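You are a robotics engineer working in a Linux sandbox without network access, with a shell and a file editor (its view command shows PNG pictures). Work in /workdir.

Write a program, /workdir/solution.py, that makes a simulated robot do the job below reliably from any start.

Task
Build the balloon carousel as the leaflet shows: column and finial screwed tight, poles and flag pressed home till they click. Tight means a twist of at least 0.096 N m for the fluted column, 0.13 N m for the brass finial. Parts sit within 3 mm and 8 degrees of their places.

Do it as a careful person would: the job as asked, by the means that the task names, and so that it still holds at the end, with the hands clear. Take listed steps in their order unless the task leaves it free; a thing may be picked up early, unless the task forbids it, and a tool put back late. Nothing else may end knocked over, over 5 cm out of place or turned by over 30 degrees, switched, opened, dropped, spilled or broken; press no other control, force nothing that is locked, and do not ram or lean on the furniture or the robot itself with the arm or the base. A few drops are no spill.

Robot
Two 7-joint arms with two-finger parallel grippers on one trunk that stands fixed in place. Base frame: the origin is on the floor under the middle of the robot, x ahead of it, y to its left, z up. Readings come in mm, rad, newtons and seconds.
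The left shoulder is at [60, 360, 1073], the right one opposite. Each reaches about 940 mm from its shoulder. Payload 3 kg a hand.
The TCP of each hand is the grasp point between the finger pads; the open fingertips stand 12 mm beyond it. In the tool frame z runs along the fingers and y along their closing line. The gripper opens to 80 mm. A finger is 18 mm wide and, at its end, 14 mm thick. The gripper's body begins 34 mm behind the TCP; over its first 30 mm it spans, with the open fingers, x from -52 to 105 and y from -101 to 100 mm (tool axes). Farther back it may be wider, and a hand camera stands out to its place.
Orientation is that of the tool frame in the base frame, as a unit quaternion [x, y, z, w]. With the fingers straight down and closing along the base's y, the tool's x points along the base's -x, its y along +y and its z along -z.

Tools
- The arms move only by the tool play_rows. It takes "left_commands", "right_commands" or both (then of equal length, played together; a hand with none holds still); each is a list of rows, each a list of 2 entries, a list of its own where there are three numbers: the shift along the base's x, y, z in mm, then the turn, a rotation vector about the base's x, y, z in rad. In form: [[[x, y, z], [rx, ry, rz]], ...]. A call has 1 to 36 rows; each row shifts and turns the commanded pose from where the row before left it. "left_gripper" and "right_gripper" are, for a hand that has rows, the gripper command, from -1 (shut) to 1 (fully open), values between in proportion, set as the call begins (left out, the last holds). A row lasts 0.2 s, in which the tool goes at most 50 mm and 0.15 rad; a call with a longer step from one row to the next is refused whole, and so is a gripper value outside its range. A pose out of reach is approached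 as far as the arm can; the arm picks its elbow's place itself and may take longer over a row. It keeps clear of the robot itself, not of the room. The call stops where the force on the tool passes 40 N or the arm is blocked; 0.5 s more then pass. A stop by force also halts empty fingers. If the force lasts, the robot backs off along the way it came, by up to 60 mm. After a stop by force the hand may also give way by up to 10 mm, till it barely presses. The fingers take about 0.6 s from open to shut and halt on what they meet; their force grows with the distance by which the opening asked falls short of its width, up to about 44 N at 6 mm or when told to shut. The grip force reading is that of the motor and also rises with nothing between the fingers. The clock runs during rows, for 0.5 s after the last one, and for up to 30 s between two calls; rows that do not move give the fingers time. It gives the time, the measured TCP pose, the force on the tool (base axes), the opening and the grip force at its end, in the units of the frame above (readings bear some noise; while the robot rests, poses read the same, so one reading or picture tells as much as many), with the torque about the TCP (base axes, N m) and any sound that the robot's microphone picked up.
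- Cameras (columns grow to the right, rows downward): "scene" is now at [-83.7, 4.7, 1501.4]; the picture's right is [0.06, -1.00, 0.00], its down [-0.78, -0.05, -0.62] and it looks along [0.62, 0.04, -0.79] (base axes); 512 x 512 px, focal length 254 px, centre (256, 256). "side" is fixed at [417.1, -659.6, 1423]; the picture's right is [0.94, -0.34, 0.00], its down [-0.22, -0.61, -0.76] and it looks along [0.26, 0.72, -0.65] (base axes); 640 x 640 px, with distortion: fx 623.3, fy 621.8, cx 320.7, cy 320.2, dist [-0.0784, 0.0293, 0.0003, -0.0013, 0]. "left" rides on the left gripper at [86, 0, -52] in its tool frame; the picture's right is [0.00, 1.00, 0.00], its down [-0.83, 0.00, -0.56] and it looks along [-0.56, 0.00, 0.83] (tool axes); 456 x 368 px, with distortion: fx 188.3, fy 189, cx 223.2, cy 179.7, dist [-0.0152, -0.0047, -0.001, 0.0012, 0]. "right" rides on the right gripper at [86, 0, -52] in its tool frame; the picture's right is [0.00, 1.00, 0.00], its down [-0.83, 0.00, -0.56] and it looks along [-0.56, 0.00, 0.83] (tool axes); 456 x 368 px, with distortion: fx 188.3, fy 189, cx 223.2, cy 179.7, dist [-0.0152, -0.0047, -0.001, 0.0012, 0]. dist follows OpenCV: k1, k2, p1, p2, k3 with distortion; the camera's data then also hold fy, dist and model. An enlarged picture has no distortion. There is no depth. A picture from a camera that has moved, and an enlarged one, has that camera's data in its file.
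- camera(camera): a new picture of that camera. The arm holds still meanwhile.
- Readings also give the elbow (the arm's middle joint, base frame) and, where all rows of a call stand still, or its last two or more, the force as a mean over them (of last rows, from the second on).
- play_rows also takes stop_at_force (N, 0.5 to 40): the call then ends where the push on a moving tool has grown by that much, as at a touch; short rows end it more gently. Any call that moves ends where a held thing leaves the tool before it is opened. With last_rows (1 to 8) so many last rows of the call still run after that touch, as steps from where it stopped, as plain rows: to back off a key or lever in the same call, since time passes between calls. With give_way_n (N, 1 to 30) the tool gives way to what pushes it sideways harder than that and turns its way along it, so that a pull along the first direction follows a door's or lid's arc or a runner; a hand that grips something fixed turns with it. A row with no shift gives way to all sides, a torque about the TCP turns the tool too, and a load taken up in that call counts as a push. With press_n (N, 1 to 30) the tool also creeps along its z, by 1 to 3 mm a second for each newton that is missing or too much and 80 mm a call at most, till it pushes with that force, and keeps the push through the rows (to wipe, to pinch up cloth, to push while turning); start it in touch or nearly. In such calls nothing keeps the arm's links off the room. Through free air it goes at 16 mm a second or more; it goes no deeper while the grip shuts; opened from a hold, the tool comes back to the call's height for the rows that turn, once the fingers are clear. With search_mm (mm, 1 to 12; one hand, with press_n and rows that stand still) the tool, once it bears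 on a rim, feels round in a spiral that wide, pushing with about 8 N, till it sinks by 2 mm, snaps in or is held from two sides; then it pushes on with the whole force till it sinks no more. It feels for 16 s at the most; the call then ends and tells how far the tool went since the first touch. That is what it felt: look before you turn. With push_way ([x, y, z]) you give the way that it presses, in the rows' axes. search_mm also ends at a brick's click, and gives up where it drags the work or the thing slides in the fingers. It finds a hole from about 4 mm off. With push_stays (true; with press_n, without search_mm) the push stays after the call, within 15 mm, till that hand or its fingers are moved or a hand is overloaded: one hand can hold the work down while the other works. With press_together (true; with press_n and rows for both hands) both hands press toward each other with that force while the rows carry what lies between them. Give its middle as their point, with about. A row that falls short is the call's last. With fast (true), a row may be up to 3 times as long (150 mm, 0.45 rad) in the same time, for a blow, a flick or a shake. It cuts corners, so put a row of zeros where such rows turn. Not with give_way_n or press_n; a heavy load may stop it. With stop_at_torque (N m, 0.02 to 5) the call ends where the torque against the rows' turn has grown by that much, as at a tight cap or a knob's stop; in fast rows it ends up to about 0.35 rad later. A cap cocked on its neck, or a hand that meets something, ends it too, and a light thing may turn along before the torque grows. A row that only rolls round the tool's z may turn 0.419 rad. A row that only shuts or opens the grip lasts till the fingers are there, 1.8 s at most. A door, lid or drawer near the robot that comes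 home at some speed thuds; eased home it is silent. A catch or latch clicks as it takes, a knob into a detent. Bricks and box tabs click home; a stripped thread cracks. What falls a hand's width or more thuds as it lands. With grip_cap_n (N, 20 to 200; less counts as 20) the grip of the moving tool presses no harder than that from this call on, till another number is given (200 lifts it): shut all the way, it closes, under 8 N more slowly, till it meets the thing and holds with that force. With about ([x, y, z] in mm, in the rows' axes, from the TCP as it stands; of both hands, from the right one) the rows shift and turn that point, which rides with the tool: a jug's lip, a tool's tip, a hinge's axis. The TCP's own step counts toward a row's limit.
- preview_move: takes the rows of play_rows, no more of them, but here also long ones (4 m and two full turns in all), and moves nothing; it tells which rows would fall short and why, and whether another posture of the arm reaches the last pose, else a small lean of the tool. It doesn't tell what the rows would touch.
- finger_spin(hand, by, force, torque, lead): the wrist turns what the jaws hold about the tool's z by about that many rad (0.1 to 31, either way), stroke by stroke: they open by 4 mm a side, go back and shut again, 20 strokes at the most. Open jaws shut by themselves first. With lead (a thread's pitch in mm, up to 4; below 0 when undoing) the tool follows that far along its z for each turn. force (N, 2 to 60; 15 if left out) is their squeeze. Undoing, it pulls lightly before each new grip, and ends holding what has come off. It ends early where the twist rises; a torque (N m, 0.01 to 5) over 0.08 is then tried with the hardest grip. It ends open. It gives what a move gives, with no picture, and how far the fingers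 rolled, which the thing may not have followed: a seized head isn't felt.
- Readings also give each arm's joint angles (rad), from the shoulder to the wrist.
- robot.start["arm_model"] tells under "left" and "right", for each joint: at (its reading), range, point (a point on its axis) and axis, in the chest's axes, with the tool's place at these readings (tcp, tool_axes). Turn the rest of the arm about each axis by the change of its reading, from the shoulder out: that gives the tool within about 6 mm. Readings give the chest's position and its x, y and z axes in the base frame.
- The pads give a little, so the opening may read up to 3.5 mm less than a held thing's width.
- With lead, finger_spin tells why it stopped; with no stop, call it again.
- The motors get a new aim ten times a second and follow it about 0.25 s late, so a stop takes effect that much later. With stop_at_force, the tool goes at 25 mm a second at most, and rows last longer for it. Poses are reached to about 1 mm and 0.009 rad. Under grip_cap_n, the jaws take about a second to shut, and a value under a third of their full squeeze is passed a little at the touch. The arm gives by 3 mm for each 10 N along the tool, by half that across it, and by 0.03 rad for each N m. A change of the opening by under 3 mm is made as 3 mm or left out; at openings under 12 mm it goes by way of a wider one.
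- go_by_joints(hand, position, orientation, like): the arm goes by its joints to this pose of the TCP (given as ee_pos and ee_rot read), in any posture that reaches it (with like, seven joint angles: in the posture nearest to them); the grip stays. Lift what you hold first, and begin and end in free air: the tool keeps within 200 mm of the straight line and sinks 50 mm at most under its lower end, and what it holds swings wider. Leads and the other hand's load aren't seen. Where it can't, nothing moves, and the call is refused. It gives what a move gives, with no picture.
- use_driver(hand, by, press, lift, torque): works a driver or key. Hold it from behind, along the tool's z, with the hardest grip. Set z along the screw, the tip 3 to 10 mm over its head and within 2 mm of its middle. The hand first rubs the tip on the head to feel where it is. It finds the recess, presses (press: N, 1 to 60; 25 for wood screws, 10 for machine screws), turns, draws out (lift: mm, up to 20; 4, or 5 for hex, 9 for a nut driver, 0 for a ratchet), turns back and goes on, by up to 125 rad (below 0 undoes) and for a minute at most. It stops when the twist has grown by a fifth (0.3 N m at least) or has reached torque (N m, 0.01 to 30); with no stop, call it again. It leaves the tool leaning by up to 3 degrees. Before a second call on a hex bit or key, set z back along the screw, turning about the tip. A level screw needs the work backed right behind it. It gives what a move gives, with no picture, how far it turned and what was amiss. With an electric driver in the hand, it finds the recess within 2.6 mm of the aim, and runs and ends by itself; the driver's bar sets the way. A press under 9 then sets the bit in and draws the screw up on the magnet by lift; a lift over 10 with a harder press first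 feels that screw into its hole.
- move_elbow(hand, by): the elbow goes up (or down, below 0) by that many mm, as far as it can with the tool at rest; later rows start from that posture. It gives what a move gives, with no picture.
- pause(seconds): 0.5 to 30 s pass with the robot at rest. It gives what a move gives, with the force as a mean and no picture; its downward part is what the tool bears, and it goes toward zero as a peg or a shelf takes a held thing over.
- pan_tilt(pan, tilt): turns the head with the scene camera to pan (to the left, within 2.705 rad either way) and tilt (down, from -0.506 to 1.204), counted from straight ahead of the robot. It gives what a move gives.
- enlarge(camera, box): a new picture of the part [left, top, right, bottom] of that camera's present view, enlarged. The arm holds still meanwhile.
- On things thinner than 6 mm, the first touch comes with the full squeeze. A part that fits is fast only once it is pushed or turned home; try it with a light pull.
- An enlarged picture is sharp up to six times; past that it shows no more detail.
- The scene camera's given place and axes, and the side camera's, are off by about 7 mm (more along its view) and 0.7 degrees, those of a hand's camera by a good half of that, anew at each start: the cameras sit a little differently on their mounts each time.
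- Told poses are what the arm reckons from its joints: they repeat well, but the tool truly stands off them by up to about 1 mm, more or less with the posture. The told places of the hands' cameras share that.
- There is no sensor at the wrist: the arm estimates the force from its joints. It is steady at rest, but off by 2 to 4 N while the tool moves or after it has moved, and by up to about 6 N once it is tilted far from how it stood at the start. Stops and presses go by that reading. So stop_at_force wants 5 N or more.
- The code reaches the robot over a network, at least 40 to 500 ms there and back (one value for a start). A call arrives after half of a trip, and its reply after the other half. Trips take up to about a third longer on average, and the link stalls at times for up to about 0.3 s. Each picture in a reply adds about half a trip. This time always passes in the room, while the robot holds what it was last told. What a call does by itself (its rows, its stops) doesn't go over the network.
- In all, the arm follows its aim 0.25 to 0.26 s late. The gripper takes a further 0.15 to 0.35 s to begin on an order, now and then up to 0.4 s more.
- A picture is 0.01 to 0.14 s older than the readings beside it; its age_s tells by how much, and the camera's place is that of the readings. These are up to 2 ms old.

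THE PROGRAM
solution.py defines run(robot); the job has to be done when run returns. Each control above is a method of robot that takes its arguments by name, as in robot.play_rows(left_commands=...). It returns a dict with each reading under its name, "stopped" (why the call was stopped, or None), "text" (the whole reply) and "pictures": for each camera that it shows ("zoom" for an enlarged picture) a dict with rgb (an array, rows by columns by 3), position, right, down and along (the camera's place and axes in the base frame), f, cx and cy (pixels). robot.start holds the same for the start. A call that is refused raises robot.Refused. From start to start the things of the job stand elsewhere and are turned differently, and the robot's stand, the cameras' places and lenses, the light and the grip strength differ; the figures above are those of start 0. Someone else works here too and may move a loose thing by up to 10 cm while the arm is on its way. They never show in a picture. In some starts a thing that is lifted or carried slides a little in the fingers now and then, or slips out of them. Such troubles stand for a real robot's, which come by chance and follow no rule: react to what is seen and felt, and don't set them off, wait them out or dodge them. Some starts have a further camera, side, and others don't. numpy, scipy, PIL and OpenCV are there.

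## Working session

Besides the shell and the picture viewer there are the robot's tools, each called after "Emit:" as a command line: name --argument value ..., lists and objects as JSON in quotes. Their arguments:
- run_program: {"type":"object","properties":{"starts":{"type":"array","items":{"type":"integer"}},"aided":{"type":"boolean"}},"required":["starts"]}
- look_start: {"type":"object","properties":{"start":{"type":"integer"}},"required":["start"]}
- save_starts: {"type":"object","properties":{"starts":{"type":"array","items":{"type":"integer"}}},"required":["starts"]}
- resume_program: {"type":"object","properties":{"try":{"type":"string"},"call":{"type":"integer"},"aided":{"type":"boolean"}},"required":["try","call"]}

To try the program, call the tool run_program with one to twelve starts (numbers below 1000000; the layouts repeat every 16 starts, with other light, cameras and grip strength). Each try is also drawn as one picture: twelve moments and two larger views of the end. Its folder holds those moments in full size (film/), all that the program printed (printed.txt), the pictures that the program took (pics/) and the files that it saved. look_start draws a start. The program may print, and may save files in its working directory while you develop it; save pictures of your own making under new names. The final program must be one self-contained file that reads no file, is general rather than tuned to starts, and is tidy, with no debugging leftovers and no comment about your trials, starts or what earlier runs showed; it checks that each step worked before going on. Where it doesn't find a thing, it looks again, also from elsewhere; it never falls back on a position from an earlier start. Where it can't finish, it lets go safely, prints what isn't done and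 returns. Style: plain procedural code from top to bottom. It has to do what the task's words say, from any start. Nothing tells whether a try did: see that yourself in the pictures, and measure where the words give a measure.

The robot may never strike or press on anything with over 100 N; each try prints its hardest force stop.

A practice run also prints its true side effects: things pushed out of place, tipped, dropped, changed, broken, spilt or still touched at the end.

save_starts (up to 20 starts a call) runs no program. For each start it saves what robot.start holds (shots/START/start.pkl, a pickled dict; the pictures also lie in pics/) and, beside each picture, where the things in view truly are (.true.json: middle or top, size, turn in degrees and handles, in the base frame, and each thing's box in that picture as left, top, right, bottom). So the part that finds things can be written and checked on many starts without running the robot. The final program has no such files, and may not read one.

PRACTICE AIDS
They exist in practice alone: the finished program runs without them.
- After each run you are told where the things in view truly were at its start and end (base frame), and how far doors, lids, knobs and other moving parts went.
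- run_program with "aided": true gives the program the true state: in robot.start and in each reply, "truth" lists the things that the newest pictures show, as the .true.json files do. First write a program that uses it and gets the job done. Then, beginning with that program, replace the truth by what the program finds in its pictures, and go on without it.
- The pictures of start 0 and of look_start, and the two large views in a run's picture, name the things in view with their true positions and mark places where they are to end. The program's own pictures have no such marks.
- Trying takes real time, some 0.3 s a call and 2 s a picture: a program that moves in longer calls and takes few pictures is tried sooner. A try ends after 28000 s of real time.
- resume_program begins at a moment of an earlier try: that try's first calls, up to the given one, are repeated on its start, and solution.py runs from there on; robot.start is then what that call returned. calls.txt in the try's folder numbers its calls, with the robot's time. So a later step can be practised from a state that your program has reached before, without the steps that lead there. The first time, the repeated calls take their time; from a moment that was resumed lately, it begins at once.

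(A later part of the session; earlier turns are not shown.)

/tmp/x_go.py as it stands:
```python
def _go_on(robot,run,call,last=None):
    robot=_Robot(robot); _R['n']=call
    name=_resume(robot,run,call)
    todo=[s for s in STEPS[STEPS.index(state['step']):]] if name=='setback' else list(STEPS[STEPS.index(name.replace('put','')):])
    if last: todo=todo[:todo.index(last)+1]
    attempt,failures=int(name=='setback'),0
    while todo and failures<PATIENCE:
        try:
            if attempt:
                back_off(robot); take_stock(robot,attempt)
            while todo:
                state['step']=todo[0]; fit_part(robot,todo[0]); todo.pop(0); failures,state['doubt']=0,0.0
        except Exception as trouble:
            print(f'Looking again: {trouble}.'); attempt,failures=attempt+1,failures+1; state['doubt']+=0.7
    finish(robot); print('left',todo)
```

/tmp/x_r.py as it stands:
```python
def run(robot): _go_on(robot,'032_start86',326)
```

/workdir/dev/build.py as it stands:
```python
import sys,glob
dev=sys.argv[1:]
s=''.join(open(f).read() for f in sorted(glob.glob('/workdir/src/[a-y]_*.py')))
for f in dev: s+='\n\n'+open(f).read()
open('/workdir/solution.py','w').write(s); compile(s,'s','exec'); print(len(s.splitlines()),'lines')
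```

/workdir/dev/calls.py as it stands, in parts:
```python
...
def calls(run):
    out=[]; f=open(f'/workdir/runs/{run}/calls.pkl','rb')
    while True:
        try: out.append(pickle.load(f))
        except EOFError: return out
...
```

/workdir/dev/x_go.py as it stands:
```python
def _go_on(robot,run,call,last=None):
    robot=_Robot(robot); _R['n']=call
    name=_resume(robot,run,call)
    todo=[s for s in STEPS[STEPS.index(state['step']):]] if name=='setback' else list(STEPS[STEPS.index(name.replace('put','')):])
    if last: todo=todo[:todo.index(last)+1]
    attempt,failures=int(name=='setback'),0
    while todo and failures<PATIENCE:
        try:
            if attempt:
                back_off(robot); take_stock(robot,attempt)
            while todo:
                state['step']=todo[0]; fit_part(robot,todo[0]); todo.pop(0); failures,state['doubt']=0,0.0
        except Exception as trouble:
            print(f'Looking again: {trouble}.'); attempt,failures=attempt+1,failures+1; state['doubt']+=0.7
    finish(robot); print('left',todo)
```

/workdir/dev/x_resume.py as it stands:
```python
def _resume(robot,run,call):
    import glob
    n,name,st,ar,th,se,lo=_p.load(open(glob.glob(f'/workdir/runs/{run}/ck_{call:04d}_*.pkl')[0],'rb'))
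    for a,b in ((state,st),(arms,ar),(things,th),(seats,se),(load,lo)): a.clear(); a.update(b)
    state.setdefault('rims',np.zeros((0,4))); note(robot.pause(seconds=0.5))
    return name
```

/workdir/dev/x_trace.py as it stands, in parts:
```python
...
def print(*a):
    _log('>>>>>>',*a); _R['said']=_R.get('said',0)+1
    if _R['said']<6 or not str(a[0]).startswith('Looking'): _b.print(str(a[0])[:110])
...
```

```bash
cd /workdir; echo "def run(robot): _go_on(robot,'044_start86',637)" > /tmp/x_r.py; python3 dev/build.py dev/x_trace.py dev/x_resume.py dev/x_go.py /tmp/x_r.py; sed -n '635,640p' runs/044_start86/calls.txt; head -3 runs/044_start86/calls.txt; ls runs/044_start86 | head -40
```

```text
2352 lines
635 1202.1 s play_rows
636 1203.5 s play_rows
637 1205.1 s play_rows
638 1207.7 s go_by_joints
639 1210.4 s go_by_joints
640 1210.6 s enlarge
1 1.8 s go_by_joints
2 3.5 s go_by_joints
3 4.5 s play_rows
calls.pkl
calls.txt
ck_0327_balloonyellow.pkl
ck_0381_putballoonyellow.pkl
ck_0397_balloongreen.pkl
ck_0408_putballoongreen.pkl
ck_0424_canopy.pkl
ck_0431_setback.pkl
ck_0464_canopy.pkl
ck_0475_putcanopy.pkl
ck_0476_setback.pkl
ck_0510_canopy.pkl
ck_0521_putcanopy.pkl
ck_0534_finial.pkl
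ck_0545_putfinial.pkl
ck_0605_flag.pkl
ck_0637_putflag.pkl
ck_0723_setback.pkl
ck_0753_flag.pkl
ck_0760_setback.pkl
ck_0794_flag.pkl
ck_0801_setback.pkl
ck_0835_flag.pkl
ck_0842_setback.pkl
ck_0876_flag.pkl
ck_0883_setback.pkl
ck_0917_flag.pkl
ck_0924_setback.pkl
ck_0997_flag.pkl
ck_1007_setback.pkl
ck_1041_flag.pkl
film
film.png
pics
printed.txt
solution.py
trace.txt
```

Emit:
resume_program --try "044_start86" --call 637

```text
start 86: the program ran to its end; ended at 1678 s after 343 calls; force stops 0; side effects: cr canopy on the floor; picture: runs/045_start86/film.png
truly, at the start (base frame, mm): carousel base middle [650.0, 38.0, 747.0], turned 84.0 degrees; little balloon middle [611.0, -308.0, 745.0], turned 87.0 degrees; little balloon middle [789.0, -157.0, 745.0], turned 80.0 degrees; little balloon middle [711.0, -122.0, 745.0], turned -28.0 degrees; little balloon middle [620.0, -75.0, 745.0], turned 144.0 degrees; striped canopy middle [699.0, 271.0, 739.0], turned 91.0 degrees; fluted column middle [825.0, 133.0, 803.0], turned -91.0 degrees; brass pole middle [639.0, -222.0, 788.0], turned -81.0 degrees; brass pole middle [698.0, -212.0, 788.0], turned -81.0 degrees; brass pole middle [757.0, -203.0, 788.0], turned -81.0 degrees; brass pole middle [816.0, -193.0, 788.0], turned -81.0 degrees; brass finial middle [568.0, 240.0, 734.0], turned -88.0 degrees; little flag middle [795.0, 279.0, 725.0], turned -77.0 degrees; carousel parts board middle [733.0, -239.0, 738.0], turned -81.0 degrees; peg board middle [826.0, 188.0, 732.0], turned -91.0 degrees; straw hat brim middle [650.0, -480.0, 729.0], turned -78.0 degrees
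truly, at the end (base frame, mm): carousel base middle [650.0, 38.0, 747.0], turned 81.0 degrees; little balloon middle [688.0, 66.0, 805.0], turned 99.0 degrees; little balloon middle [677.0, 1.0, 805.0], turned 9.0 degrees; little balloon middle [624.0, 76.0, 805.0], turned -99.0 degrees; little balloon middle [613.0, 11.0, 805.0], turned -60.0 degrees; striped canopy middle [339.0, 261.0, 19.0], turned 15.0 degrees; fluted column middle [650.0, 38.0, 832.0], turned -110.0 degrees; brass pole middle [623.0, 75.0, 812.0], turned 59.0 degrees; brass pole middle [687.0, 65.0, 812.0], turned -58.0 degrees; brass pole middle [677.0, 1.0, 812.0], turned -151.0 degrees; brass pole middle [613.0, 11.0, 812.0], turned 33.0 degrees; brass finial middle [650.0, 38.0, 906.0], turned -116.0 degrees; little flag middle [638.0, 97.0, 772.0], turned 158.0 degrees
Looking again: the base is not where it was.
Looking again: the base is not where it was.
Looking again: the base is not where it was.
Looking again: the base is not where it was.
Looking again: the flag is not seen in its place.
left
```

View /workdir/runs/045_start86/film.png

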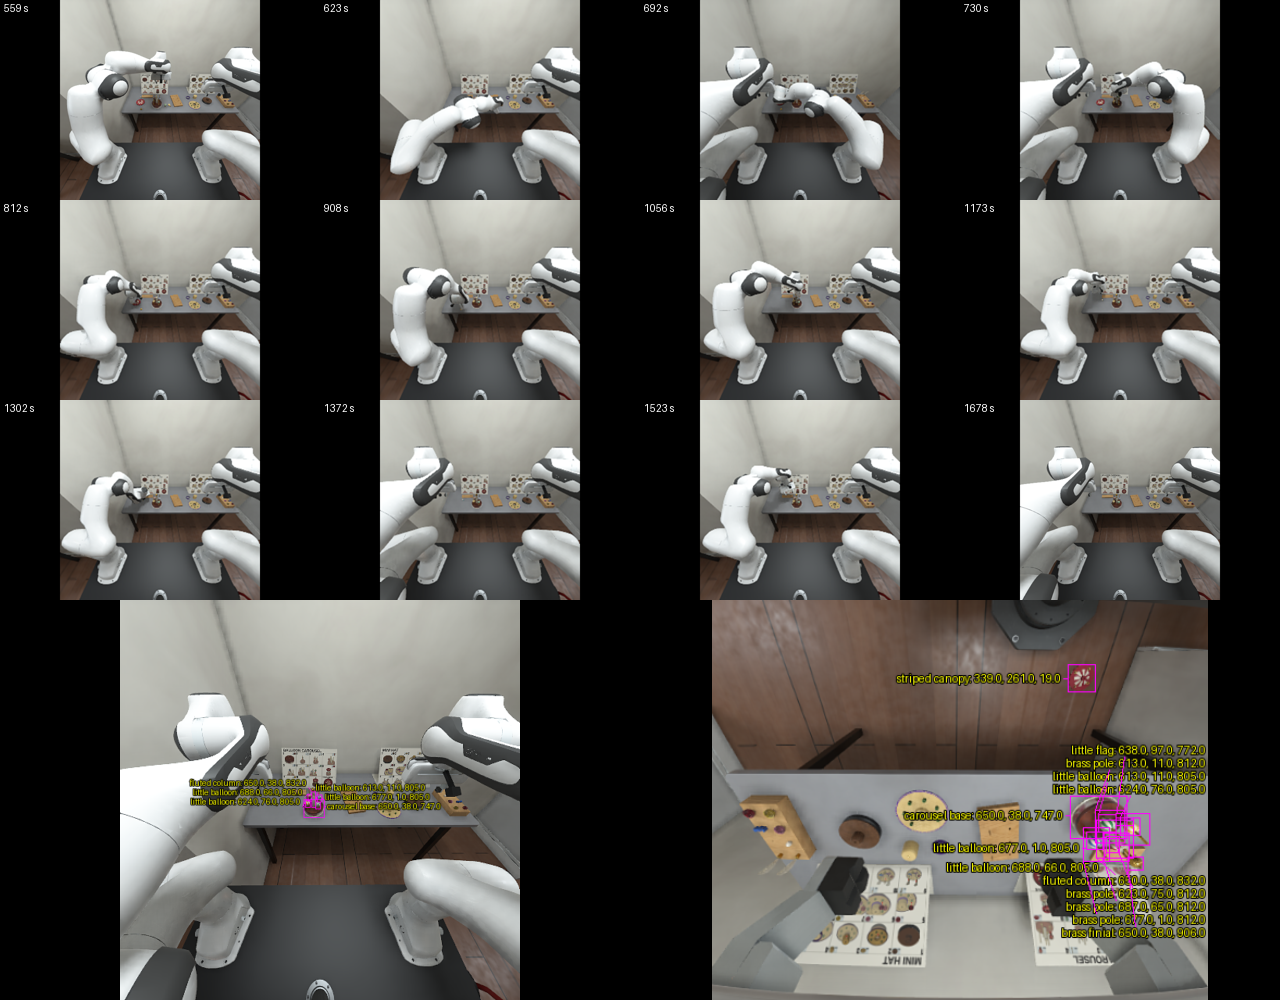

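```bash
cd /workdir; head -30 runs/045_start86/trace.txt | cut -c1-200; sed -n '1,4p' runs/045_start86/calls.txt; for n in 330 431 476 521 600 637; do grep "^$n " runs/045_start86/calls.txt runs/044_start86/calls.txt; done
```

```text
  1202  640   carry {..}  -> 23 
  1202  641    fit_load {..} False  -> (<[652.7  35.5 960.9] h-64 t0.5>,0.89) 
  1202  641    fit_load {..} True  -> (<[652.7  35.5 960.9] h-64 t0.5>,0.89) 
  1202  641   look_at_load   -> None <[ 0.6 -0.2 15.3] h93 t134.8><[651.8  36.4 960.5] h-64 t0.6>
  1202  642     base_turn [1] 0.60  -> 0.14 
  1202  642     fit [1] canopy <[651.9  31.  852.9] h-147 t0.0> [1] [6] riders=[0] -> (<[651.4  30.9 852.8] h-146 t0.0>,0.14) 
  1202  642     fit [1] canopy <[651.9  31.  852.9] h-139 t0.0> [1] [6] riders=[0] -> (<[651.6  30.9 852.8] h-144 t0.0>,0.14) 
  1202  642     base_turn [1] 0.60  -> 0.14 
  1202  642     fit [1] canopy <[651.5  30.3 852.9] h-147 t0.0> [1] [6] riders=[0] -> (<[651.5  30.8 852.8] h-154 t0.0>,0.13) 
  1202  642     fit [1] canopy <[651.5  30.3 852.9] h-139 t0.0> [1] [6] riders=[0] -> (<[651.6  30.8 852.8] h-154 t0.0>,0.13) 
  1202  642    look_at_base left  -> False <[652.6  36.  719. ] h-57 t0.0>
  1202  642   look_at_seat [  0.   0. 193.]  -> ! 
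  1202  642  put_on flag  -> ! 
  1202  642 fit_part flag  -> ! 
>>>>>> Looking again: the base is not where it was.
  1208  645 back_off   -> None 
  1222  659   base_turn [1] 3.14  -> 0.06 
  1222  659  find_base [8]  -> None 
  1222  659 take_stock 1  -> None 
      base <[649.7  38.9 719.6] h-52 t0.0>
      column <[649.7  38.9 761.6] h-158 t0.0>
      pole 1 <[686.1  67.1 750.6] h-23 t0.0>
      pole 2 <[677.8   2.5 750.6] h127 t0.0>
      pole 3 <[621.6  75.4 750.6] h-112 t0.0>
      pole 4 <[613.3  10.8 750.6] h83 t0.0>
      balloon red <[686.1  67.1 779.6] h-37 t0.0>
      balloon blue <[677.8   2.5 779.6] h-83 t0.0>
      balloon yellow <[621.6  75.4 779.6] h-67 t0.0>
      balloon green <[613.3  10.8 779.6] h-37 t0.0>
      canopy <[649.7  38.9 853.6] h-142 t0.0>
1 1.8 s go_by_joints
2 3.5 s go_by_joints
3 4.5 s play_rows
4 6.4 s go_by_joints
runs/045_start86/calls.txt:330 568.6 s go_by_joints
runs/044_start86/calls.txt:330 568.6 s go_by_joints
runs/045_start86/calls.txt:431 753.9 s enlarge
runs/044_start86/calls.txt:431 756.8 s enlarge
runs/045_start86/calls.txt:476 816.2 s play_rows
runs/044_start86/calls.txt:476 819.5 s play_rows
runs/045_start86/calls.txt:521 879.2 s play_rows
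runs/044_start86/calls.txt:521 882.3 s play_rows
runs/045_start86/calls.txt:600 1133.9 s play_rows
runs/044_start86/calls.txt:600 1142.4 s play_rows
runs/045_start86/calls.txt:637 1195.5 s play_rows
runs/044_start86/calls.txt:637 1205.1 s play_rows
```

```bash
cd /workdir; grep -v "base_turn\|fit \[1\] canopy\|^      [a-z]" runs/045_start86/trace.txt | tail -90 | cut -c1-200
```

```text
  1423  796   lower left 43.10  -> 4.80 z [748.8 245.8 733.8] F [0.2, 0.0, 3.2] op 27.0 clicked False
  1425  798  pick_up flag {..}  -> True left w 12.4 slant 79 <[-10.7   0.   11.3] h-87 t101.2>
  1431  801   carry {..}  -> 0 
  1431  802    fit_load {..} False  -> (<[650.3  38.  958.4] h-48 t1.0>,0.87) 
  1431  802    fit_load {..} True  -> (<[650.3  38.  958.4] h-48 t1.0>,0.87) 
  1431  802   look_at_load   -> None <[-12.   -0.3  11.8] h-87 t102.1><[649.6  38.6 957.7] h-48 t1.1>
  1431  803    look_at_base left  -> True <[653.3  39.1 718.8] h-49 t0.0>
  1431  804     fit [1] finial <[652.   40.8 890.8] h161 t0.0> [1] [6] reaches=(1.50,1,0.60,0.40) -> (<[652.1  40.9 890.8] h161 t0.0>,0.32) 
  1431  804    look_at_tip left finial  -> [653.3   39.09 919.82] 
  1431  804   look_at_seat [  0.   0. 193.]  -> [653.3   39.09 911.82] 
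  1434  806    fit_load {..} False  -> (<[653.4  38.5 960.8] h-49 t0.3>,0.87) 
  1434  806    fit_load {..} True  -> (<[653.4  38.5 960.8] h-49 t0.3>,0.87) 
  1434  806   look_at_load   -> None <[-12.1  -0.2  11.9] h-87 t102.2><[653.   39.1 960.2] h-49 t0.3>
  1434  807    look_at_base left  -> True <[653.2  39.  718.8] h-46 t0.0>
  1434  808     fit [1] finial <[654.9  40.  890.8] h165 t0.0> [1] [6] reaches=(1.50,1,0.60,0.40) -> (<[655.   40.3 890.8] h165 t0.0>,0.27) 
  1434  808    look_at_tip left finial  -> [653.22  39.03 919.82] 
  1434  808   look_at_seat [  0.   0. 193.]  -> [653.22  39.03 911.82] 
  1443  814   lower left 11.26 6  -> 6.16 z [658.4  46.9 932.9] F [-3.1, -0.3, 0.8] op 12.4 clicked False
  1445  816    fit_load {..} False  -> (<[653.7  38.6 959.9] h-49 t0.2>,0.88) 
  1445  816    fit_load {..} True  -> (<[653.7  38.6 959.9] h-49 t0.2>,0.88) 
  1445  816   look_at_load   -> None <[-12.2  -0.2  11.9] h-87 t102.2><[653.   39.2 959.5] h-49 t0.3>
  1445  817    look_at_base left  -> True <[653.4  39.  718.7] h-42 t0.0>
  1445  818     fit [1] finial <[653.1  38.9 890.7] h168 t0.0> [1] [6] reaches=(1.50,1,0.60,0.40) -> (<[653.3  38.9 890.7] h168 t0.0>,0.34) 
  1445  818    look_at_tip left finial  -> [653.39  39.03 919.72] 
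  1445  818   look_at_seat [  0.   0. 193.]  -> [653.39  39.03 911.72] 
  1451  821   lower left 11.63 6  -> 6.23 z [658.9  46.6 932.9] F [-1.0, -0.4, 0.8] op 12.4 clicked False
  1453  823    fit_load {..} False  -> (<[654.2  39.  959.5] h-49 t0.3>,0.87) 
  1453  823    fit_load {..} True  -> (<[654.2  39.  959.5] h-49 t0.3>,0.87) 
  1453  823   look_at_load   -> None <[-12.3  -0.2  12. ] h-87 t102.3><[653.7  39.7 959.4] h-49 t0.2>
  1453  824    look_at_base left  -> True <[653.7  39.  718.6] h-42 t0.0>
  1453  825     fit [1] finial <[654.1  40.5 890.6] h168 t0.0> [1] [6] reaches=(1.50,1,0.60,0.40) -> (<[654.4  40.7 890.6] h168 t0.0>,0.32) 
  1453  825    look_at_tip left finial  -> [653.65  38.98 919.58] 
  1453  825   look_at_seat [  0.   0. 193.]  -> [653.65  38.98 911.58] 
  1461  830   lower left 11.24 6  -> 1.14 z [660.9  49.1 927.7] F [-1.0, 2.3, 2.9] op 12.4 clicked False
  1464  832  put_on flag  -> None 
  1464  833    look_at_base left  -> False <[653.7  39.  718.6] h-42 t0.0>
  1464  833   gauge left flag  -> False 
  1469  837    look_at_base left  -> False <[653.7  39.  718.6] h-42 t0.0>
  1469  837   gauge left flag  -> False 
  1473  839    look_at_base left  -> False <[653.7  39.  718.6] h-42 t0.0>
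  1473  839   gauge left flag  -> False 
  1478  841    look_at_base left  -> False <[653.7  39.  718.6] h-42 t0.0>
  1478  841   gauge left flag  -> False 
  1478  841  inspect left flag  -> ! <[  0.    0.  194.7] h-7 t0.0>
  1478  841 fit_part flag  -> ! 
>>>>>> Looking again: the flag is not seen in its place.
  1481  842 back_off   -> None 
  1510  871  find_base [16]  -> None 
  1510  871   fit [3] flag <[651.3  36.2 913.8] h-58 t0.0> [1] [6]  -> (<[652.2  35.  913.5] h-59 t0.1>,0.12) 
  1510  871  shows_in_place [16] flag  -> False 
  1510  871  search [16] flag arr(351855, 3)  -> (<[646.   86.1 773.4] h-178 t108.1>,0.52) 
  1510  871 take_stock 5  -> None 
  1523  878   locate [2] flag  -> 3.98 <[646.   86.  770.9] h-178 t110.2>
  1523  878  look_closely flag  -> None 
  1523  878  pick_up flag {..}  -> False {}
  1523  878   pick_up flag {..} [-0.8 -0.4  0.   0.4  0.8]  -> False {}
  1523  878  shift_aside flag  -> False 
  1531  881  push_out flag  -> False 
  1531  881 fit_part flag  -> ! 
>>>>>> Looking again: there is no way to take the flag.
  1537  884 back_off   -> None 
  1566  913  find_base [16]  -> None 
  1566  913  search [16] flag arr(351855, 3)  -> (<[646.3  86.7 771. ] h-180 t104.4>,0.49) 
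  1566  913 take_stock 6  -> None 
  1584  920   locate [2] flag  -> 4.32 <[646.   85.9 770.7] h179 t110.6>
  1584  920  look_closely flag  -> None 
  1584  920  pick_up flag {..}  -> False {}
  1584  920   pick_up flag {..} [-0.8 -0.4  0.   0.4  0.8]  -> False {}
  1584  920  shift_aside flag  -> False 
  1605  929   lower left 43.22  -> -0.28 z [591.5  95.6 772. ] F [-1.9, -0.3, 0.2] op 0.0 clicked False
  1610  933  push_out flag  -> True 
  1620  940    search [2] flag arr(9261, 3)  -> (None,0.00) 
  1620  940   locate [2] flag  -> ! <[697.   94.4 770.7] h179 t110.6>
  1620  940  look_closely flag  -> ! 
  1620  940 fit_part flag  -> ! 
>>>>>> Looking again: the flag is not where it was.
  1626  943 back_off   -> None 
  1655  972  find_base [16]  -> None 
  1655  972  search [16] flag arr(351855, 3)  -> (<[649.3  79.5 767. ] h95 t69.1>,0.52) 
  1655  972 take_stock 7  -> None 
  1671  978   locate [2] flag  -> 2.67 <[649.1  78.4 767. ] h85 t73.4>
  1671  978  look_closely flag  -> None 
  1671  978  pick_up flag {..}  -> False {}
  1671  978   pick_up flag {..} [-0.8 -0.4  0.   0.4  0.8]  -> False {}
  1671  978  shift_aside flag  -> False 
  1671  978  push_out flag  -> False 
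  1671  978 fit_part flag  -> ! 
>>>>>> Looking again: there is no way to take the flag.
  1677  980 finish   -> None 
>>>>>> left ['flag']
```

```bash
cd /workdir; python3 dev/calls.py 044_start86 372 381 | cut -c1-260; grep -n " 37[0-9] " runs/044_start86/trace.txt | cut -c1-220; python3 - <<'EOF'
import sys; sys.path.insert(0,'/workdir/dev')
from calls import calls
for c in calls('044_start86'):
    if c['n'] in (376,377): print(c['args'].keys(), len(c['args'].get('right_commands',c['args'].get('left_commands',[]))), c['out']['text'][:900])
EOF
```

```text
372 enlarge right pick_up
373 play_ r 1x [ 1.3 -0.7  0.1] [-0. -0.  0.] {} -> [571.4, -218.7, 784.1] F [-0.7, -2.6, -0.6] Tz -0.24 op 44.0 
374 play_ r 1x [-0.6 -0.5  0. ] [0. 0. 0.] {} -> [570.1, -219.3, 784.4] F [0.3, -2.9, -0.3] Tz -0.08 op 44.0 
375 play_ r 1x [ 0.7  0.1 -0.3] [0. 0. 0.] {} -> [571.1, -219.4, 784.2] F [-0.3, -2.6, -0.2] Tz -0.07 op 44.0 
376 play_ r 1x [-0.3  0.2 -0.1] [0. 0. 0.] {} -> [571.0, -219.3, 784.2] F [-0.3, -2.6, -0.2] Tz -0.08 op 44.0 
377 play_ r 23x [  0.    0.  -53.4] [0. 0. 0.] {'stop_at_force': 7} -> [570.5, -219.1, 735.0] F [-0.3, -1.4, -0.7] Tz -0.24 op 43.7 stopped in row 22 (right hand): the force on the tool passed its limit
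378 play_ r 2x [ 0.   0.  -4.2] [0. 0. 0.] {'stop_at_force': 8} -> [570.7, -219.2, 735.0] F [-0.8, -1.8, 0.2] Tz -0.15 op 44.0 stopped in row 2 (right hand): the force on the tool changed by as muc
379 play_ r 1x [0.  0.  1.5] [0. 0. 0.] {} -> [570.8, -219.0, 735.9] F [-0.4, -1.7, -0.8] Tz -0.17 op 44.0 
380 play_ r 1x [0. 0. 0.] [0. 0. 0.] {'right_gripper': -1.0, 'grip_cap_n': 25} -> [570.8, -219.0, 735.8] F [-0.4, -1.6, -0.8] Tz -0.17 op 28.1 
381 play_ r 5x [ 0.   0.  48.4] [0. 0. 0.] {} -> [570.6, -218.6, 784.2] F [0.1, -0.6, -1.2] Tz -0.33 op 28.1 
16:   654  372   locate [1] balloon yellow  -> 1.51 <[ 564.3 -185.8  726.3] h-84 t76.5>
17:            *** 377 play_rows ['stopped in row 22 (right hand): the force on the tool passed its limit at 40 N (the readin']
18:   667  378   lower right 53.44  -> 4.24 z [ 570.7 -219.2  735. ] F [-0.8, -1.8, 0.2] op 44.0 clicked False
dict_keys(['right_commands']) 1 time: 660.3
left_ee_pos: [340.0, 260.3, 1160.2]
left_ee_rot: [0.001, 1.0, -0.002, 0.0]
left_force: [1.0, 0.6, 0.1]
left_ft_torque: [-0.13, -0.31, 0.15]
left_opening: 43.2
left_grip_force: 0.1
left_joint angles: [-0.354, -0.986, 0.476, 2.552, 0.398, 1.525, -0.098]
left_elbow: [-136.0, 247.0, 1309.1]
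right_ee_pos: [571.0, -219.3, 784.2]
right_ee_rot: [0.756, -0.624, -0.152, -0.129]
right_force: [-0.3, -2.6, -0.2]
right_ft_torque: [0.21, -0.08, -0.08]
right_opening: 44.0
right_grip_force: 0.1
right_joint angles: [0.234, 0.501, -0.016, 2.206, 0.819, 0.576, -2.271]
right_elbow: [278.1, -308.9, 1309.9]
right joints allow a turn about the tool's z of: [4.538, -2.618]
chest position: [-0.1, 0.0, 1073.0]
chest axes: [[1.0, 0.0, 0.0], [0.0, 1.0, 0.0], [0.0, 0.0, 1.0]]
head pan, tilt: [0.002, 0.763]
dict_keys(['right_commands', 'stop_at_force']) 23 time: 665.4
left_ee_pos: [340.0, 260.3, 1160.2]
left_ee_rot: [0.001, 1.0, -0.002, 0.0]
left_force: [0.6, 0.4, 0.1]
left_ft_torque: [-0.14, -0.43, 0.16]
left_opening: 43.2
left_grip_force: 0.0
left_joint angles: [-0.354, -0.986, 0.476, 2.552, 0.398, 1.525, -0.098]
left_elbow: [-136.0, 247.0, 1309.1]
right_ee_pos: [570.5, -219.1, 735.0]
right_ee_rot: [0.756, -0.624, -0.153, -0.128]
right_force: [-0.3, -1.4, -0.7]
right_ft_torque: [0.13, -0.02, -0.24]
right_opening: 43.7
right_grip_force: 0.0
right_joint angles: [0.199, 0.63, 0.031, 2.154, 0.876, 0.508, -2.346]
right_elbow: [307.0, -308.1, 1280.0]
right joints allow a turn about the tool's z of: [4.538, -2.618]
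chest position: [-0.1, 0.0, 1073.0]
chest axes: [[1.0, 0.0, 0.0], [0.0, 1.0, 0.0], [0.0, 0.0, 1.0]]
head pan, tilt: [0.002, 0.763]
stops so far: 1, the hardest at 40 N
stopped in row 22 (right hand): the force on the tool passed its 
```

```bash
cd /workdir; cat src/d_find.py
```

```text
# ---------------------------------------------------------------- the room

SMALL_BOARD, LARGE_BOARD, HOLE_FLOOR, PEG_TOP = 14.0, 18.0, 7.0, 36.0  # heights over the table
CELL = 4.0
MAP_X, MAP_Y = np.arange(400, 1080, CELL), np.arange(-640, 720, CELL)


def on_map(layer, points):
    return lookup(layer, (points[..., 1::-1] - [MAP_Y[0], MAP_X[0]]) / CELL)


def ground(points):
    """The height of the table, or of a board on it, under points."""
    return state["table"] + on_map(state["boards"], points)


def share_seen(views, colour, points, blur=0.0):
    """Of the views that show each point, the share in which it has a colour; and how many do show it."""
    hits, seen = np.zeros(points.shape[:-1]), np.zeros(points.shape[:-1])
    for view in views:
        pixels, depth = project(view, points)
        inside = in_frame(view, pixels)
        inside[inside] = depth[inside] < lookup(view["sight"], pixels[inside])
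        if inside.any():
            size = max(0.3, blur * view["f"] / float(np.median(depth[inside])))
            mask = cv2.GaussianBlur(colour_mask(view, colour).astype(np.float32), (0, 0), size)
            hits += lookup(mask, pixels) * inside
            seen += inside
    return hits / (seen + 0.3), seen


def mark_sight(views, sought=None, skip=()):
    """Note how far each pixel sees before the fingers or a known part cut it off; one like the sought blinds it."""
    for view in views:
        bodies = [(place_points(view["tool"], grid(*zip(low, high))), False)
                  for low, high in hand_boxes(view["opening"])[:4] + [[-2], [2]]]
        for name in sorted(things.keys() - {sought, *skip}):
            rims = [ring(radius, height, 10) for radius, height, _ in SHAPES[kind_of(name)]["profile"]]
            bodies.append((place_points(things[name], np.concatenate(rims)),
                           sought and marks_of(name)[0][0] == marks_of(sought)[0][0]))
        shadows = [(*project(view, points), alike) for points, alike in bodies]
        shadows = [(0 if alike else int(depth.max()), pixels) for pixels, depth, alike in shadows if depth.min() > 20]
        view["sight"] = np.full(view["rgb"].shape[:2], 9999, np.int16)
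        for depth, pixels in sorted(shadows, key=lambda shadow: -shadow[0]):
            cv2.fillConvexPoly(view["sight"], cv2.convexHull(np.rint(pixels).astype(np.int32)), depth)


def table_cells(views):
    """The cells of the map, how bare the table is at each and how many views show it."""
    mark_sight(views)
    cells = grid(MAP_X, MAP_Y, [state["table"]]).reshape(len(MAP_X), len(MAP_Y), 3)
    return cells, *share_seen(views, "table", cells)


def map_room(views):
    """Find the table's front edge, the wall at its left end and the leaflets that stand at its back."""
    cells, bare, _ = table_cells(views)
    labels = ndimage.label(ndimage.uniform_filter(bare, 5) > 0.35)[0]
    top = labels == 1 + np.bincount(labels.ravel())[1:].argmax()
    front = MAP_X[int(np.median(top.argmax(0)[top.any(0)]))]
    end = max(MAP_Y[-1 - int(np.median(top[:, ::-1].argmax(1)[top.any(1)]))], arms["left"]["point"][0, 1] + 66)
    back, sheet = np.full(len(MAP_Y), MAP_X[-1]), [np.zeros((0, 3))]
    covered = (bare < 0.2) & (cells[..., 0] > front + 320) & (cells[..., 1] < end)
    labels, count = ndimage.label(ndimage.binary_opening(covered, np.ones((8, 8))))
    for label in range(1, count + 1):
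        blob = labels == label
        deep = blob.sum(0) > 15
        if deep.sum() > 25:
            slope, level = siegelslopes(MAP_X[blob.argmax(0)[deep]], MAP_Y[deep])
            line = level + slope * MAP_Y - CELL
            under = ndimage.binary_dilation(deep & (MAP_X[blob.argmax(0)] < line + 40), iterations=2)
            back[under] = line[under]
            feet = np.column_stack([line + 9, MAP_Y, np.full(len(line), state["table"])])[under][::3]
            sheet.append((feet[:, None] + np.outer(np.arange(0, 320, 13), [0.5, 0, 0.87])).reshape(-1, 3))
    sheet = np.concatenate(sheet)
    state.update(front=front, wall=end + 4, back=back, sheet=np.column_stack([sheet, np.full(len(sheet), 9.0)]))


def board_corners(views, cells, height):
    """The corners of a board that covers some cells: it shows wood both at its foot and at its top."""
    low, high = cells.min(0) - 10, cells.max(0) + 10
    rows, columns = np.arange(low[0], high[0]), np.arange(low[1], high[1])
    fine = grid(rows, columns, [state["table"]]).reshape(len(rows), len(columns), 3)
    wood = np.minimum(*(share_seen(views, "wood", fine + level * UP)[0] for level in (1, height - 2)))
    solid = ndimage.binary_opening(wood > 0.5, np.ones((9, 9)))
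    return cv2.boxPoints(cv2.minAreaRect((fine[solid] if solid.any() else cells)[:, :2].astype(np.float32)))


def map_table(views):
    """Find the boards, and what else lies on the table besides the known parts."""
    cells, bare, seen = table_cells(views)
    within = (cells[..., 0] > state["front"]) & (cells[..., 0] < state["back"]) & (cells[..., 1] < state["wall"] - 8)
    wood = (share_seen(views, "wood", cells + SMALL_BOARD * UP)[0] > 0.35) & within
    wood = ndimage.binary_opening(ndimage.binary_closing(wood, np.ones((5, 5))), np.ones((5, 5)))
    labels, count = ndimage.label(wood)
    boards, rims = np.zeros(wood.shape), [np.zeros((0, 4))]
    for patch in (cells[labels == label] for label in range(1, count + 1)):
        height = LARGE_BOARD if len(patch) * CELL ** 2 > 16000 else SMALL_BOARD
        corners, inside = board_corners(views, patch, height), np.ones(wood.shape, bool)
        for start, end in zip(corners, np.roll(corners, -1, 0)):
            inward = unit(corners.mean(0) - (start + end) / 2)
            inside &= (cells[..., :2] - start) @ inward > 1
            edge = np.linspace(start, end, 3 + int(np.linalg.norm(end - start) / 3))[1:-1] + 1.5 * inward
            rims.append(np.column_stack([edge, np.tile([state["table"] + height - 2, 2.5], (len(edge), 1))]))
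        boards[inside] = height
    low = within & (bare < 0.1) & (seen > 0) & ~ndimage.binary_dilation(boards > 0, iterations=7)
    for name, pose in things.items():
        low &= cKDTree(balls_at(kind_of(name), pose)[:, :2]).query(cells[..., :2])[0] > 35
    low = ndimage.binary_dilation(ndimage.binary_opening(low, np.ones((3, 3))), iterations=2)
    state.update(boards=boards, around_boards=ndimage.maximum_filter(boards, 7), rims=np.concatenate(rims),
                 heights=np.maximum(boards, 55.0 * low))


# ---------------------------------------------------------------- finding parts

def colour_score(views, name, pose, blur=1.0):
    """How well the pictures show a part's colours at a pose, or at many; 1 is enough."""
    marks = marks_of(name)
    score = 1.0
    for colour, points, enough in marks:
        share = share_seen(views, colour, place_points(pose, points), blur)[0]
        score = score * (share.mean(-1) / enough) ** (1 / len(marks))
    return score


def inside_others(points, skip):
    """Which points lie within a known part or behind a leaflet."""
    x, y, z = np.moveaxis(points, -1, 0)
    inside = x > np.interp(y, MAP_Y, state["back"]) + 0.4 * (z - state["table"] - 20)
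    for name, (place, axes) in things.items():
        if name not in skip:
            local = (points - place) @ axes
            margin = 0 if kind_of(name) in ("base", "canopy") else 3
            inside |= np.hypot(local[..., 0], local[..., 1]) < margin + radius_at(kind_of(name), local[..., 2])
    return inside


def drop_of(name, pose):
    """How far a part at a pose, or at many, is above the nearest thing that it could rest on."""
    kind = kind_of(name)
    above = lowest(kind, pose) - state["table"]
    core = place_points(pose, on_axis(0, length_of(kind), 3))
    middle = core[..., 1, :]
    levels = [on_map(state["boards"], core).min(-1), on_map(state["around_boards"], core[..., :2, :]).max(-1)]
    if kind == "pole":
        levels = [np.where(tilt(pose[1]) < 0.3, HOLE_FLOOR, level) for level in levels]
    for wide in things.keys() & {"base", "canopy"} - {name}:
        over = np.linalg.norm((middle - things[wide][0])[..., :2], axis=-1) < radius_of(wide)
        levels.append(np.where(over, things[wide][0][2] + key_of(wide)[2] - state["table"], levels[0]))
    drops = above[..., None] - np.stack(levels, -1)
    return np.take_along_axis(drops, np.abs(drops).argmin(-1)[..., None], -1)[..., 0] * (state["table"] > 0)


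def attitudes(kind, count, dice):
    """Ways in which a part may stand, lie or lean, drawn at random."""
    if kind == "base":
        lean = np.zeros(count)
    elif kind == "canopy":
        lean = dice.uniform(0, 0.6, count) * (dice.random(count) < 0.3)
    else:
        way = dice.random(count)
        lying = dice.normal(LYING[kind], 0.08, count)
        lean = np.where(way < 0.15, 0, np.where(way < 0.75, lying, dice.uniform(0, 2, count)))
    roll = dice.uniform(0, 2 * np.pi, count)
    if kind == "flag":
        roll = np.where(lean > 1.3, dice.choice([-1.57, 1.57], count) + dice.normal(0, 0.35, count), roll)
    return about(2, dice.uniform(0, 2 * np.pi, count)) @ about(1, lean) @ about(2, roll)


def guesses(views, name, spots):
    """Likely poses of a part by its colours, the best first; its key patch is sought among the given spots."""
    kind = kind_of(name)
    key, size = key_of(kind), SHAPES[kind]["key"][1]
    colour, _, enough = marks_of(name)[0]
    spots = spots[share_seen(views, colour, spots, 0.5 * size)[0] > 0.5 * enough]
    spots = spots[~inside_others(spots, [name])]
    if not len(spots):
        return []
    dice = np.random.default_rng(len(spots))
    count = 40000 if kind in ("pole", "column", "flag") else 8000
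    keys, axes = spots[dice.integers(len(spots), size=count)], attitudes(kind, count, dice)
    long = length_of(kind) > 100
    for jitter in (4, 3, 2, 1.5, 1, 0):
        pose = (keys - axes @ key, axes)
        core = place_points(pose, on_axis(0.1 * length_of(kind), 0.9 * length_of(kind), 5))
        score = (1 - inside_others(core, [name]).mean(-1)) / (1 + (drop_of(name, pose) / (7 + 2 * jitter)) ** 4)
        score *= np.where(tilt(axes) < 0.15, 1, 0.9)
        score[score > 0.3] *= colour_score(views, name, (pose[0][score > 0.3], axes[score > 0.3]), 0.8 + 0.4 * jitter)
        best = []
        while len(best) < 12 and score.max() > 0.3:
            best.append(score.argmax())
            same = np.linalg.norm(keys - keys[best[-1]], axis=1) < max(14, size)
            if long or kind == "flag":
                same = np.linalg.norm(np.cross(keys - keys[best[-1]], axes[best[-1], :, 2]), axis=1) < 14
                same &= axes[:, :, 2] @ axes[best[-1], :, 2] > 0.9
            score[same] = -np.abs(score[same])
        if not jitter or not best:
            return [(pose[0][i], axes[i]) for i in best if -score[i] > 0.5]
        best = np.repeat(best, 250)
        shake = dice.normal(size=(len(best), 7)) * dice.random((len(best), 1)) * jitter
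        shake[::250] = 0
        keys = keys[best] + shake[:, :3] + axes[best, :, 2] * shake[:, 6:] * (3 if long else 0)
        swing = {"base": [0, 0, 0.08], "canopy": [0.015, 0.015, 0.08], "flag": [0.08] * 3}.get(kind, [0.015] * 3)
        axes = turn(shake[:, 3:6] * swing) @ axes[best]


def views_of(views, place):
    return [view for view in views if in_frame(view, project(view, place)[0], 12)]


def settle_pose(views, name, guess):
    """The best fitting pose near a guess, with the share of its edges that the pictures bear out."""
    kind, skip = kind_of(name), [name]
    middle = guess[0] + guess[1] @ key_of(kind)
    views = views_of(views, middle)

    def slid(axes):
        pose = (middle - axes @ key_of(kind), axes)
        return slide(views, kind, raised(pose, -drop_of(name, pose)), skip, LEVEL[:2], 8)

    found = []
    if tilt(guess[1]) < 0.25 or kind in ("balloon", "finial"):
        pose, depth = slid(about(2, heading(guess[1])))[0], 1.0
        if not state["table"]:
            pose, depth = slide(views, kind, pose, skip, LEVEL[::2], 10)[0], 4.0
        found.append(fit(views, kind, pose, skip, [4, 4, depth, 0.003, 0.003, 0.15]))
        if found[0][1] > 0.55 or kind == "base":
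            return found[0]
    tries = about(2, np.array([0, -0.12, 0.12, -0.25, 0.25] if kind == "flag" else [0])) @ guess[1]
    if kind in ("balloon", "finial"):
        tries = [*about(2, np.arange(30) * np.pi / 15) @ about(1, LYING[kind]),
                 *about(2, np.arange(8) * np.pi / 4) @ about(1, 0.75)]
    for pose, _ in sorted(map(slid, tries), key=surety)[-3:]:
        pose, support = fit(views, kind, pose, skip, [4, 4, 2, 0.2, 0.2, 0.2], reaches=(3, 2.5, 2, 1.5, 1, 0.6, 0.4))
        found.append((pose, support * 0.8))
        pose = slide(views, kind, raised(pose, -drop_of(name, pose)), skip, LEVEL[:2], 5)[0]
        pose, support = fit(views, kind, pose, skip, [4, 4, 0.4, 0.03, 0.03, 0.1], pivot=0.35 * length_of(kind))
        found.append((pose, support * 0.92))
    return max(found, key=surety)


def search(views, name, spots):
    """The pose at which the pictures best show a part, and how sure that is."""
    mark_sight(views, name)
    best = (None, 0.0)
    for guess in guesses(views, name, spots)[:8]:
        pose, support = settle_pose(views, name, guess)
        sure = support * min(1.0, float(colour_score(views, name, pose)))
        best = (pose, sure) if sure > best[1] else best
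        if sure > 0.5:
            break
    return best


def spots_for(name):
    """Places where a part's key patch may be: over the table, and over the carousel."""
    spots = grid(np.arange(state["front"], 1000, 4), np.arange(-600, state["wall"], 4),
                 state["table"] + np.arange(4, 150 if name == "column" else 64, 6))
    return np.concatenate([spots, things["base"][0] + grid(*[np.arange(-68, 69, 4)] * 2, np.arange(64, 200, 6))])


def set_base(pose):
    """Note the base's pose; the parts on it go along."""
    things["base"] = pose
    things.update({name: compose(pose, seat) for name, seat in seats.items()})


def top_piece():
    """The widest part that shows from above, the base or the canopy on it, and its seat."""
    return ("canopy", seats["canopy"]) if "canopy" in seats else ("base", (np.zeros(3), LEVEL))


def base_turn(views, most):
    """By what angle, up to some, the base has to be turned for the pictures to show the carousel's colours."""
    angles = np.arange(-most, most, 0.02)
    bases = (np.tile(things["base"][0], (len(angles), 1)), about(2, angles) @ things["base"][1])
    mark_sight(views, skip=seats.keys() & {*POLES, *BALLOONS})
    score = -0.1 * np.abs(angles)
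    for name, seat in [("base", (np.zeros(3), LEVEL)), *seats.items()]:
        for colour, points, _ in marks_of(name):
            score += share_seen(views, colour, place_points(compose(bases, seat), points), 1.0)[0].mean(-1)
    return angles[score.argmax()]


def fit_carousel(views, place, most):
    """The base's pose near a place, turned from its last by up to some angle, and how well the pictures bear it out."""
    (name, seat), last = top_piece(), things["base"]
    riders = [(pole, seats[pole]) for pole in POLES if pole in seats and name == "base"]
    set_base((place, last[1]))
    swing, fits = base_turn(views, most), []
    for angle in [0, swing] if abs(swing) > 0.03 else [0]:
        set_base((place, about(2, angle) @ last[1]))
        pose, sure = fit(views, name, things[name], [name], [3, 3, 0.5, 0.002, 0.002, 0.1], riders=riders)
        found, axes = compose(pose, invert(seat))
        fits.append(((found, about(2, heading(axes))), sure))
    set_base(last)
    return max(fits, key=surety)


def known_balls(skip):
    """All known parts but some, as balls."""
    balls = [balls_at(kind_of(name), pose) for name, pose in things.items() if name not in skip]
    return np.concatenate([np.zeros((0, 4)), *balls])


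def hidden(eyes, points, skip):
    """For many places of a camera, whether a known part stands between it and a point."""
    balls, rays = known_balls(skip), unit(eyes - points)[:, None]
    offsets = balls[:, :3] - np.broadcast_to(points, eyes.shape)[:, None]
    along = (offsets * rays).sum(-1)
    return ((along > 12) & ((offsets ** 2).sum(-1) - along ** 2 < (balls[:, 3] + 3) ** 2)).any(1)


def calibrate(views, hand):
    """Find how a hand's camera sits on its mount from its views of the base; returns the base as that arm has it."""
    views = views_of([view for view in views if view["hand"] == hand], things["base"][0] + BASE_TOP * UP)
    base = things["base"]
    for reach in (16, 6, 3):
        matches = []
        for view in views:
            pose = max((slide([view], "base", raised(base, height), ["base"], LEVEL[:2], reach)
                        for height in np.linspace(-reach, reach, 7)), key=surety)[0]
            pose, support = fit([view], "base", pose, ["base"], [5, 5, 5, 0.02, 0.02, 0.05], reaches=(3, 2, 1, 0.6))
            if support > 0.3:
                match = match_edges(view, "base", pose, ["base"], 0.6)
                weight = match["sure"] * np.exp(-(match["miss"] / (2.5 * match["grain"])) ** 2) / match["grain"]
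                matches.append(dict(match, points=(match["points"] - pose[0]) @ pose[1],
                                    weight=weight * np.sqrt(8 / max(len(weight), 200)) / match["scale"]))

        def misses(values):
            parts = [values[4:] / [2.5, 2.5, 6, 0.007, 0.007, 0.007], (values[:4] - start[:4]) / [20, 20, 20, 0.2]]
            for match in matches:
                points = place_points((values[:3], about(2, values[3])), match["points"])
                pixels = project(match["view"], points, values[4:])[0]
                parts.append(((pixels * match["normals"]).sum(1) - match["aim"]) * match["weight"])
            return np.concatenate(parts)

        start = np.r_[base[0], heading(base[1]), state["offset"][hand]]
        best = least_squares(misses, start, x_scale=[1, 1, 1, 0.01, 1, 1, 1, 0.004, 0.004, 0.004]).x
        base, state["offset"][hand] = (best[:3], about(2, best[3])), best[4:]
    if len(matches) < len(views) - 1:
        raise Setback("the base did not stay where it was")
    return base
```

```bash
cd /workdir; cp -r src /tmp/src_046; python3 dev/build.py dev/x_trace.py
```

```text
2324 lines
```

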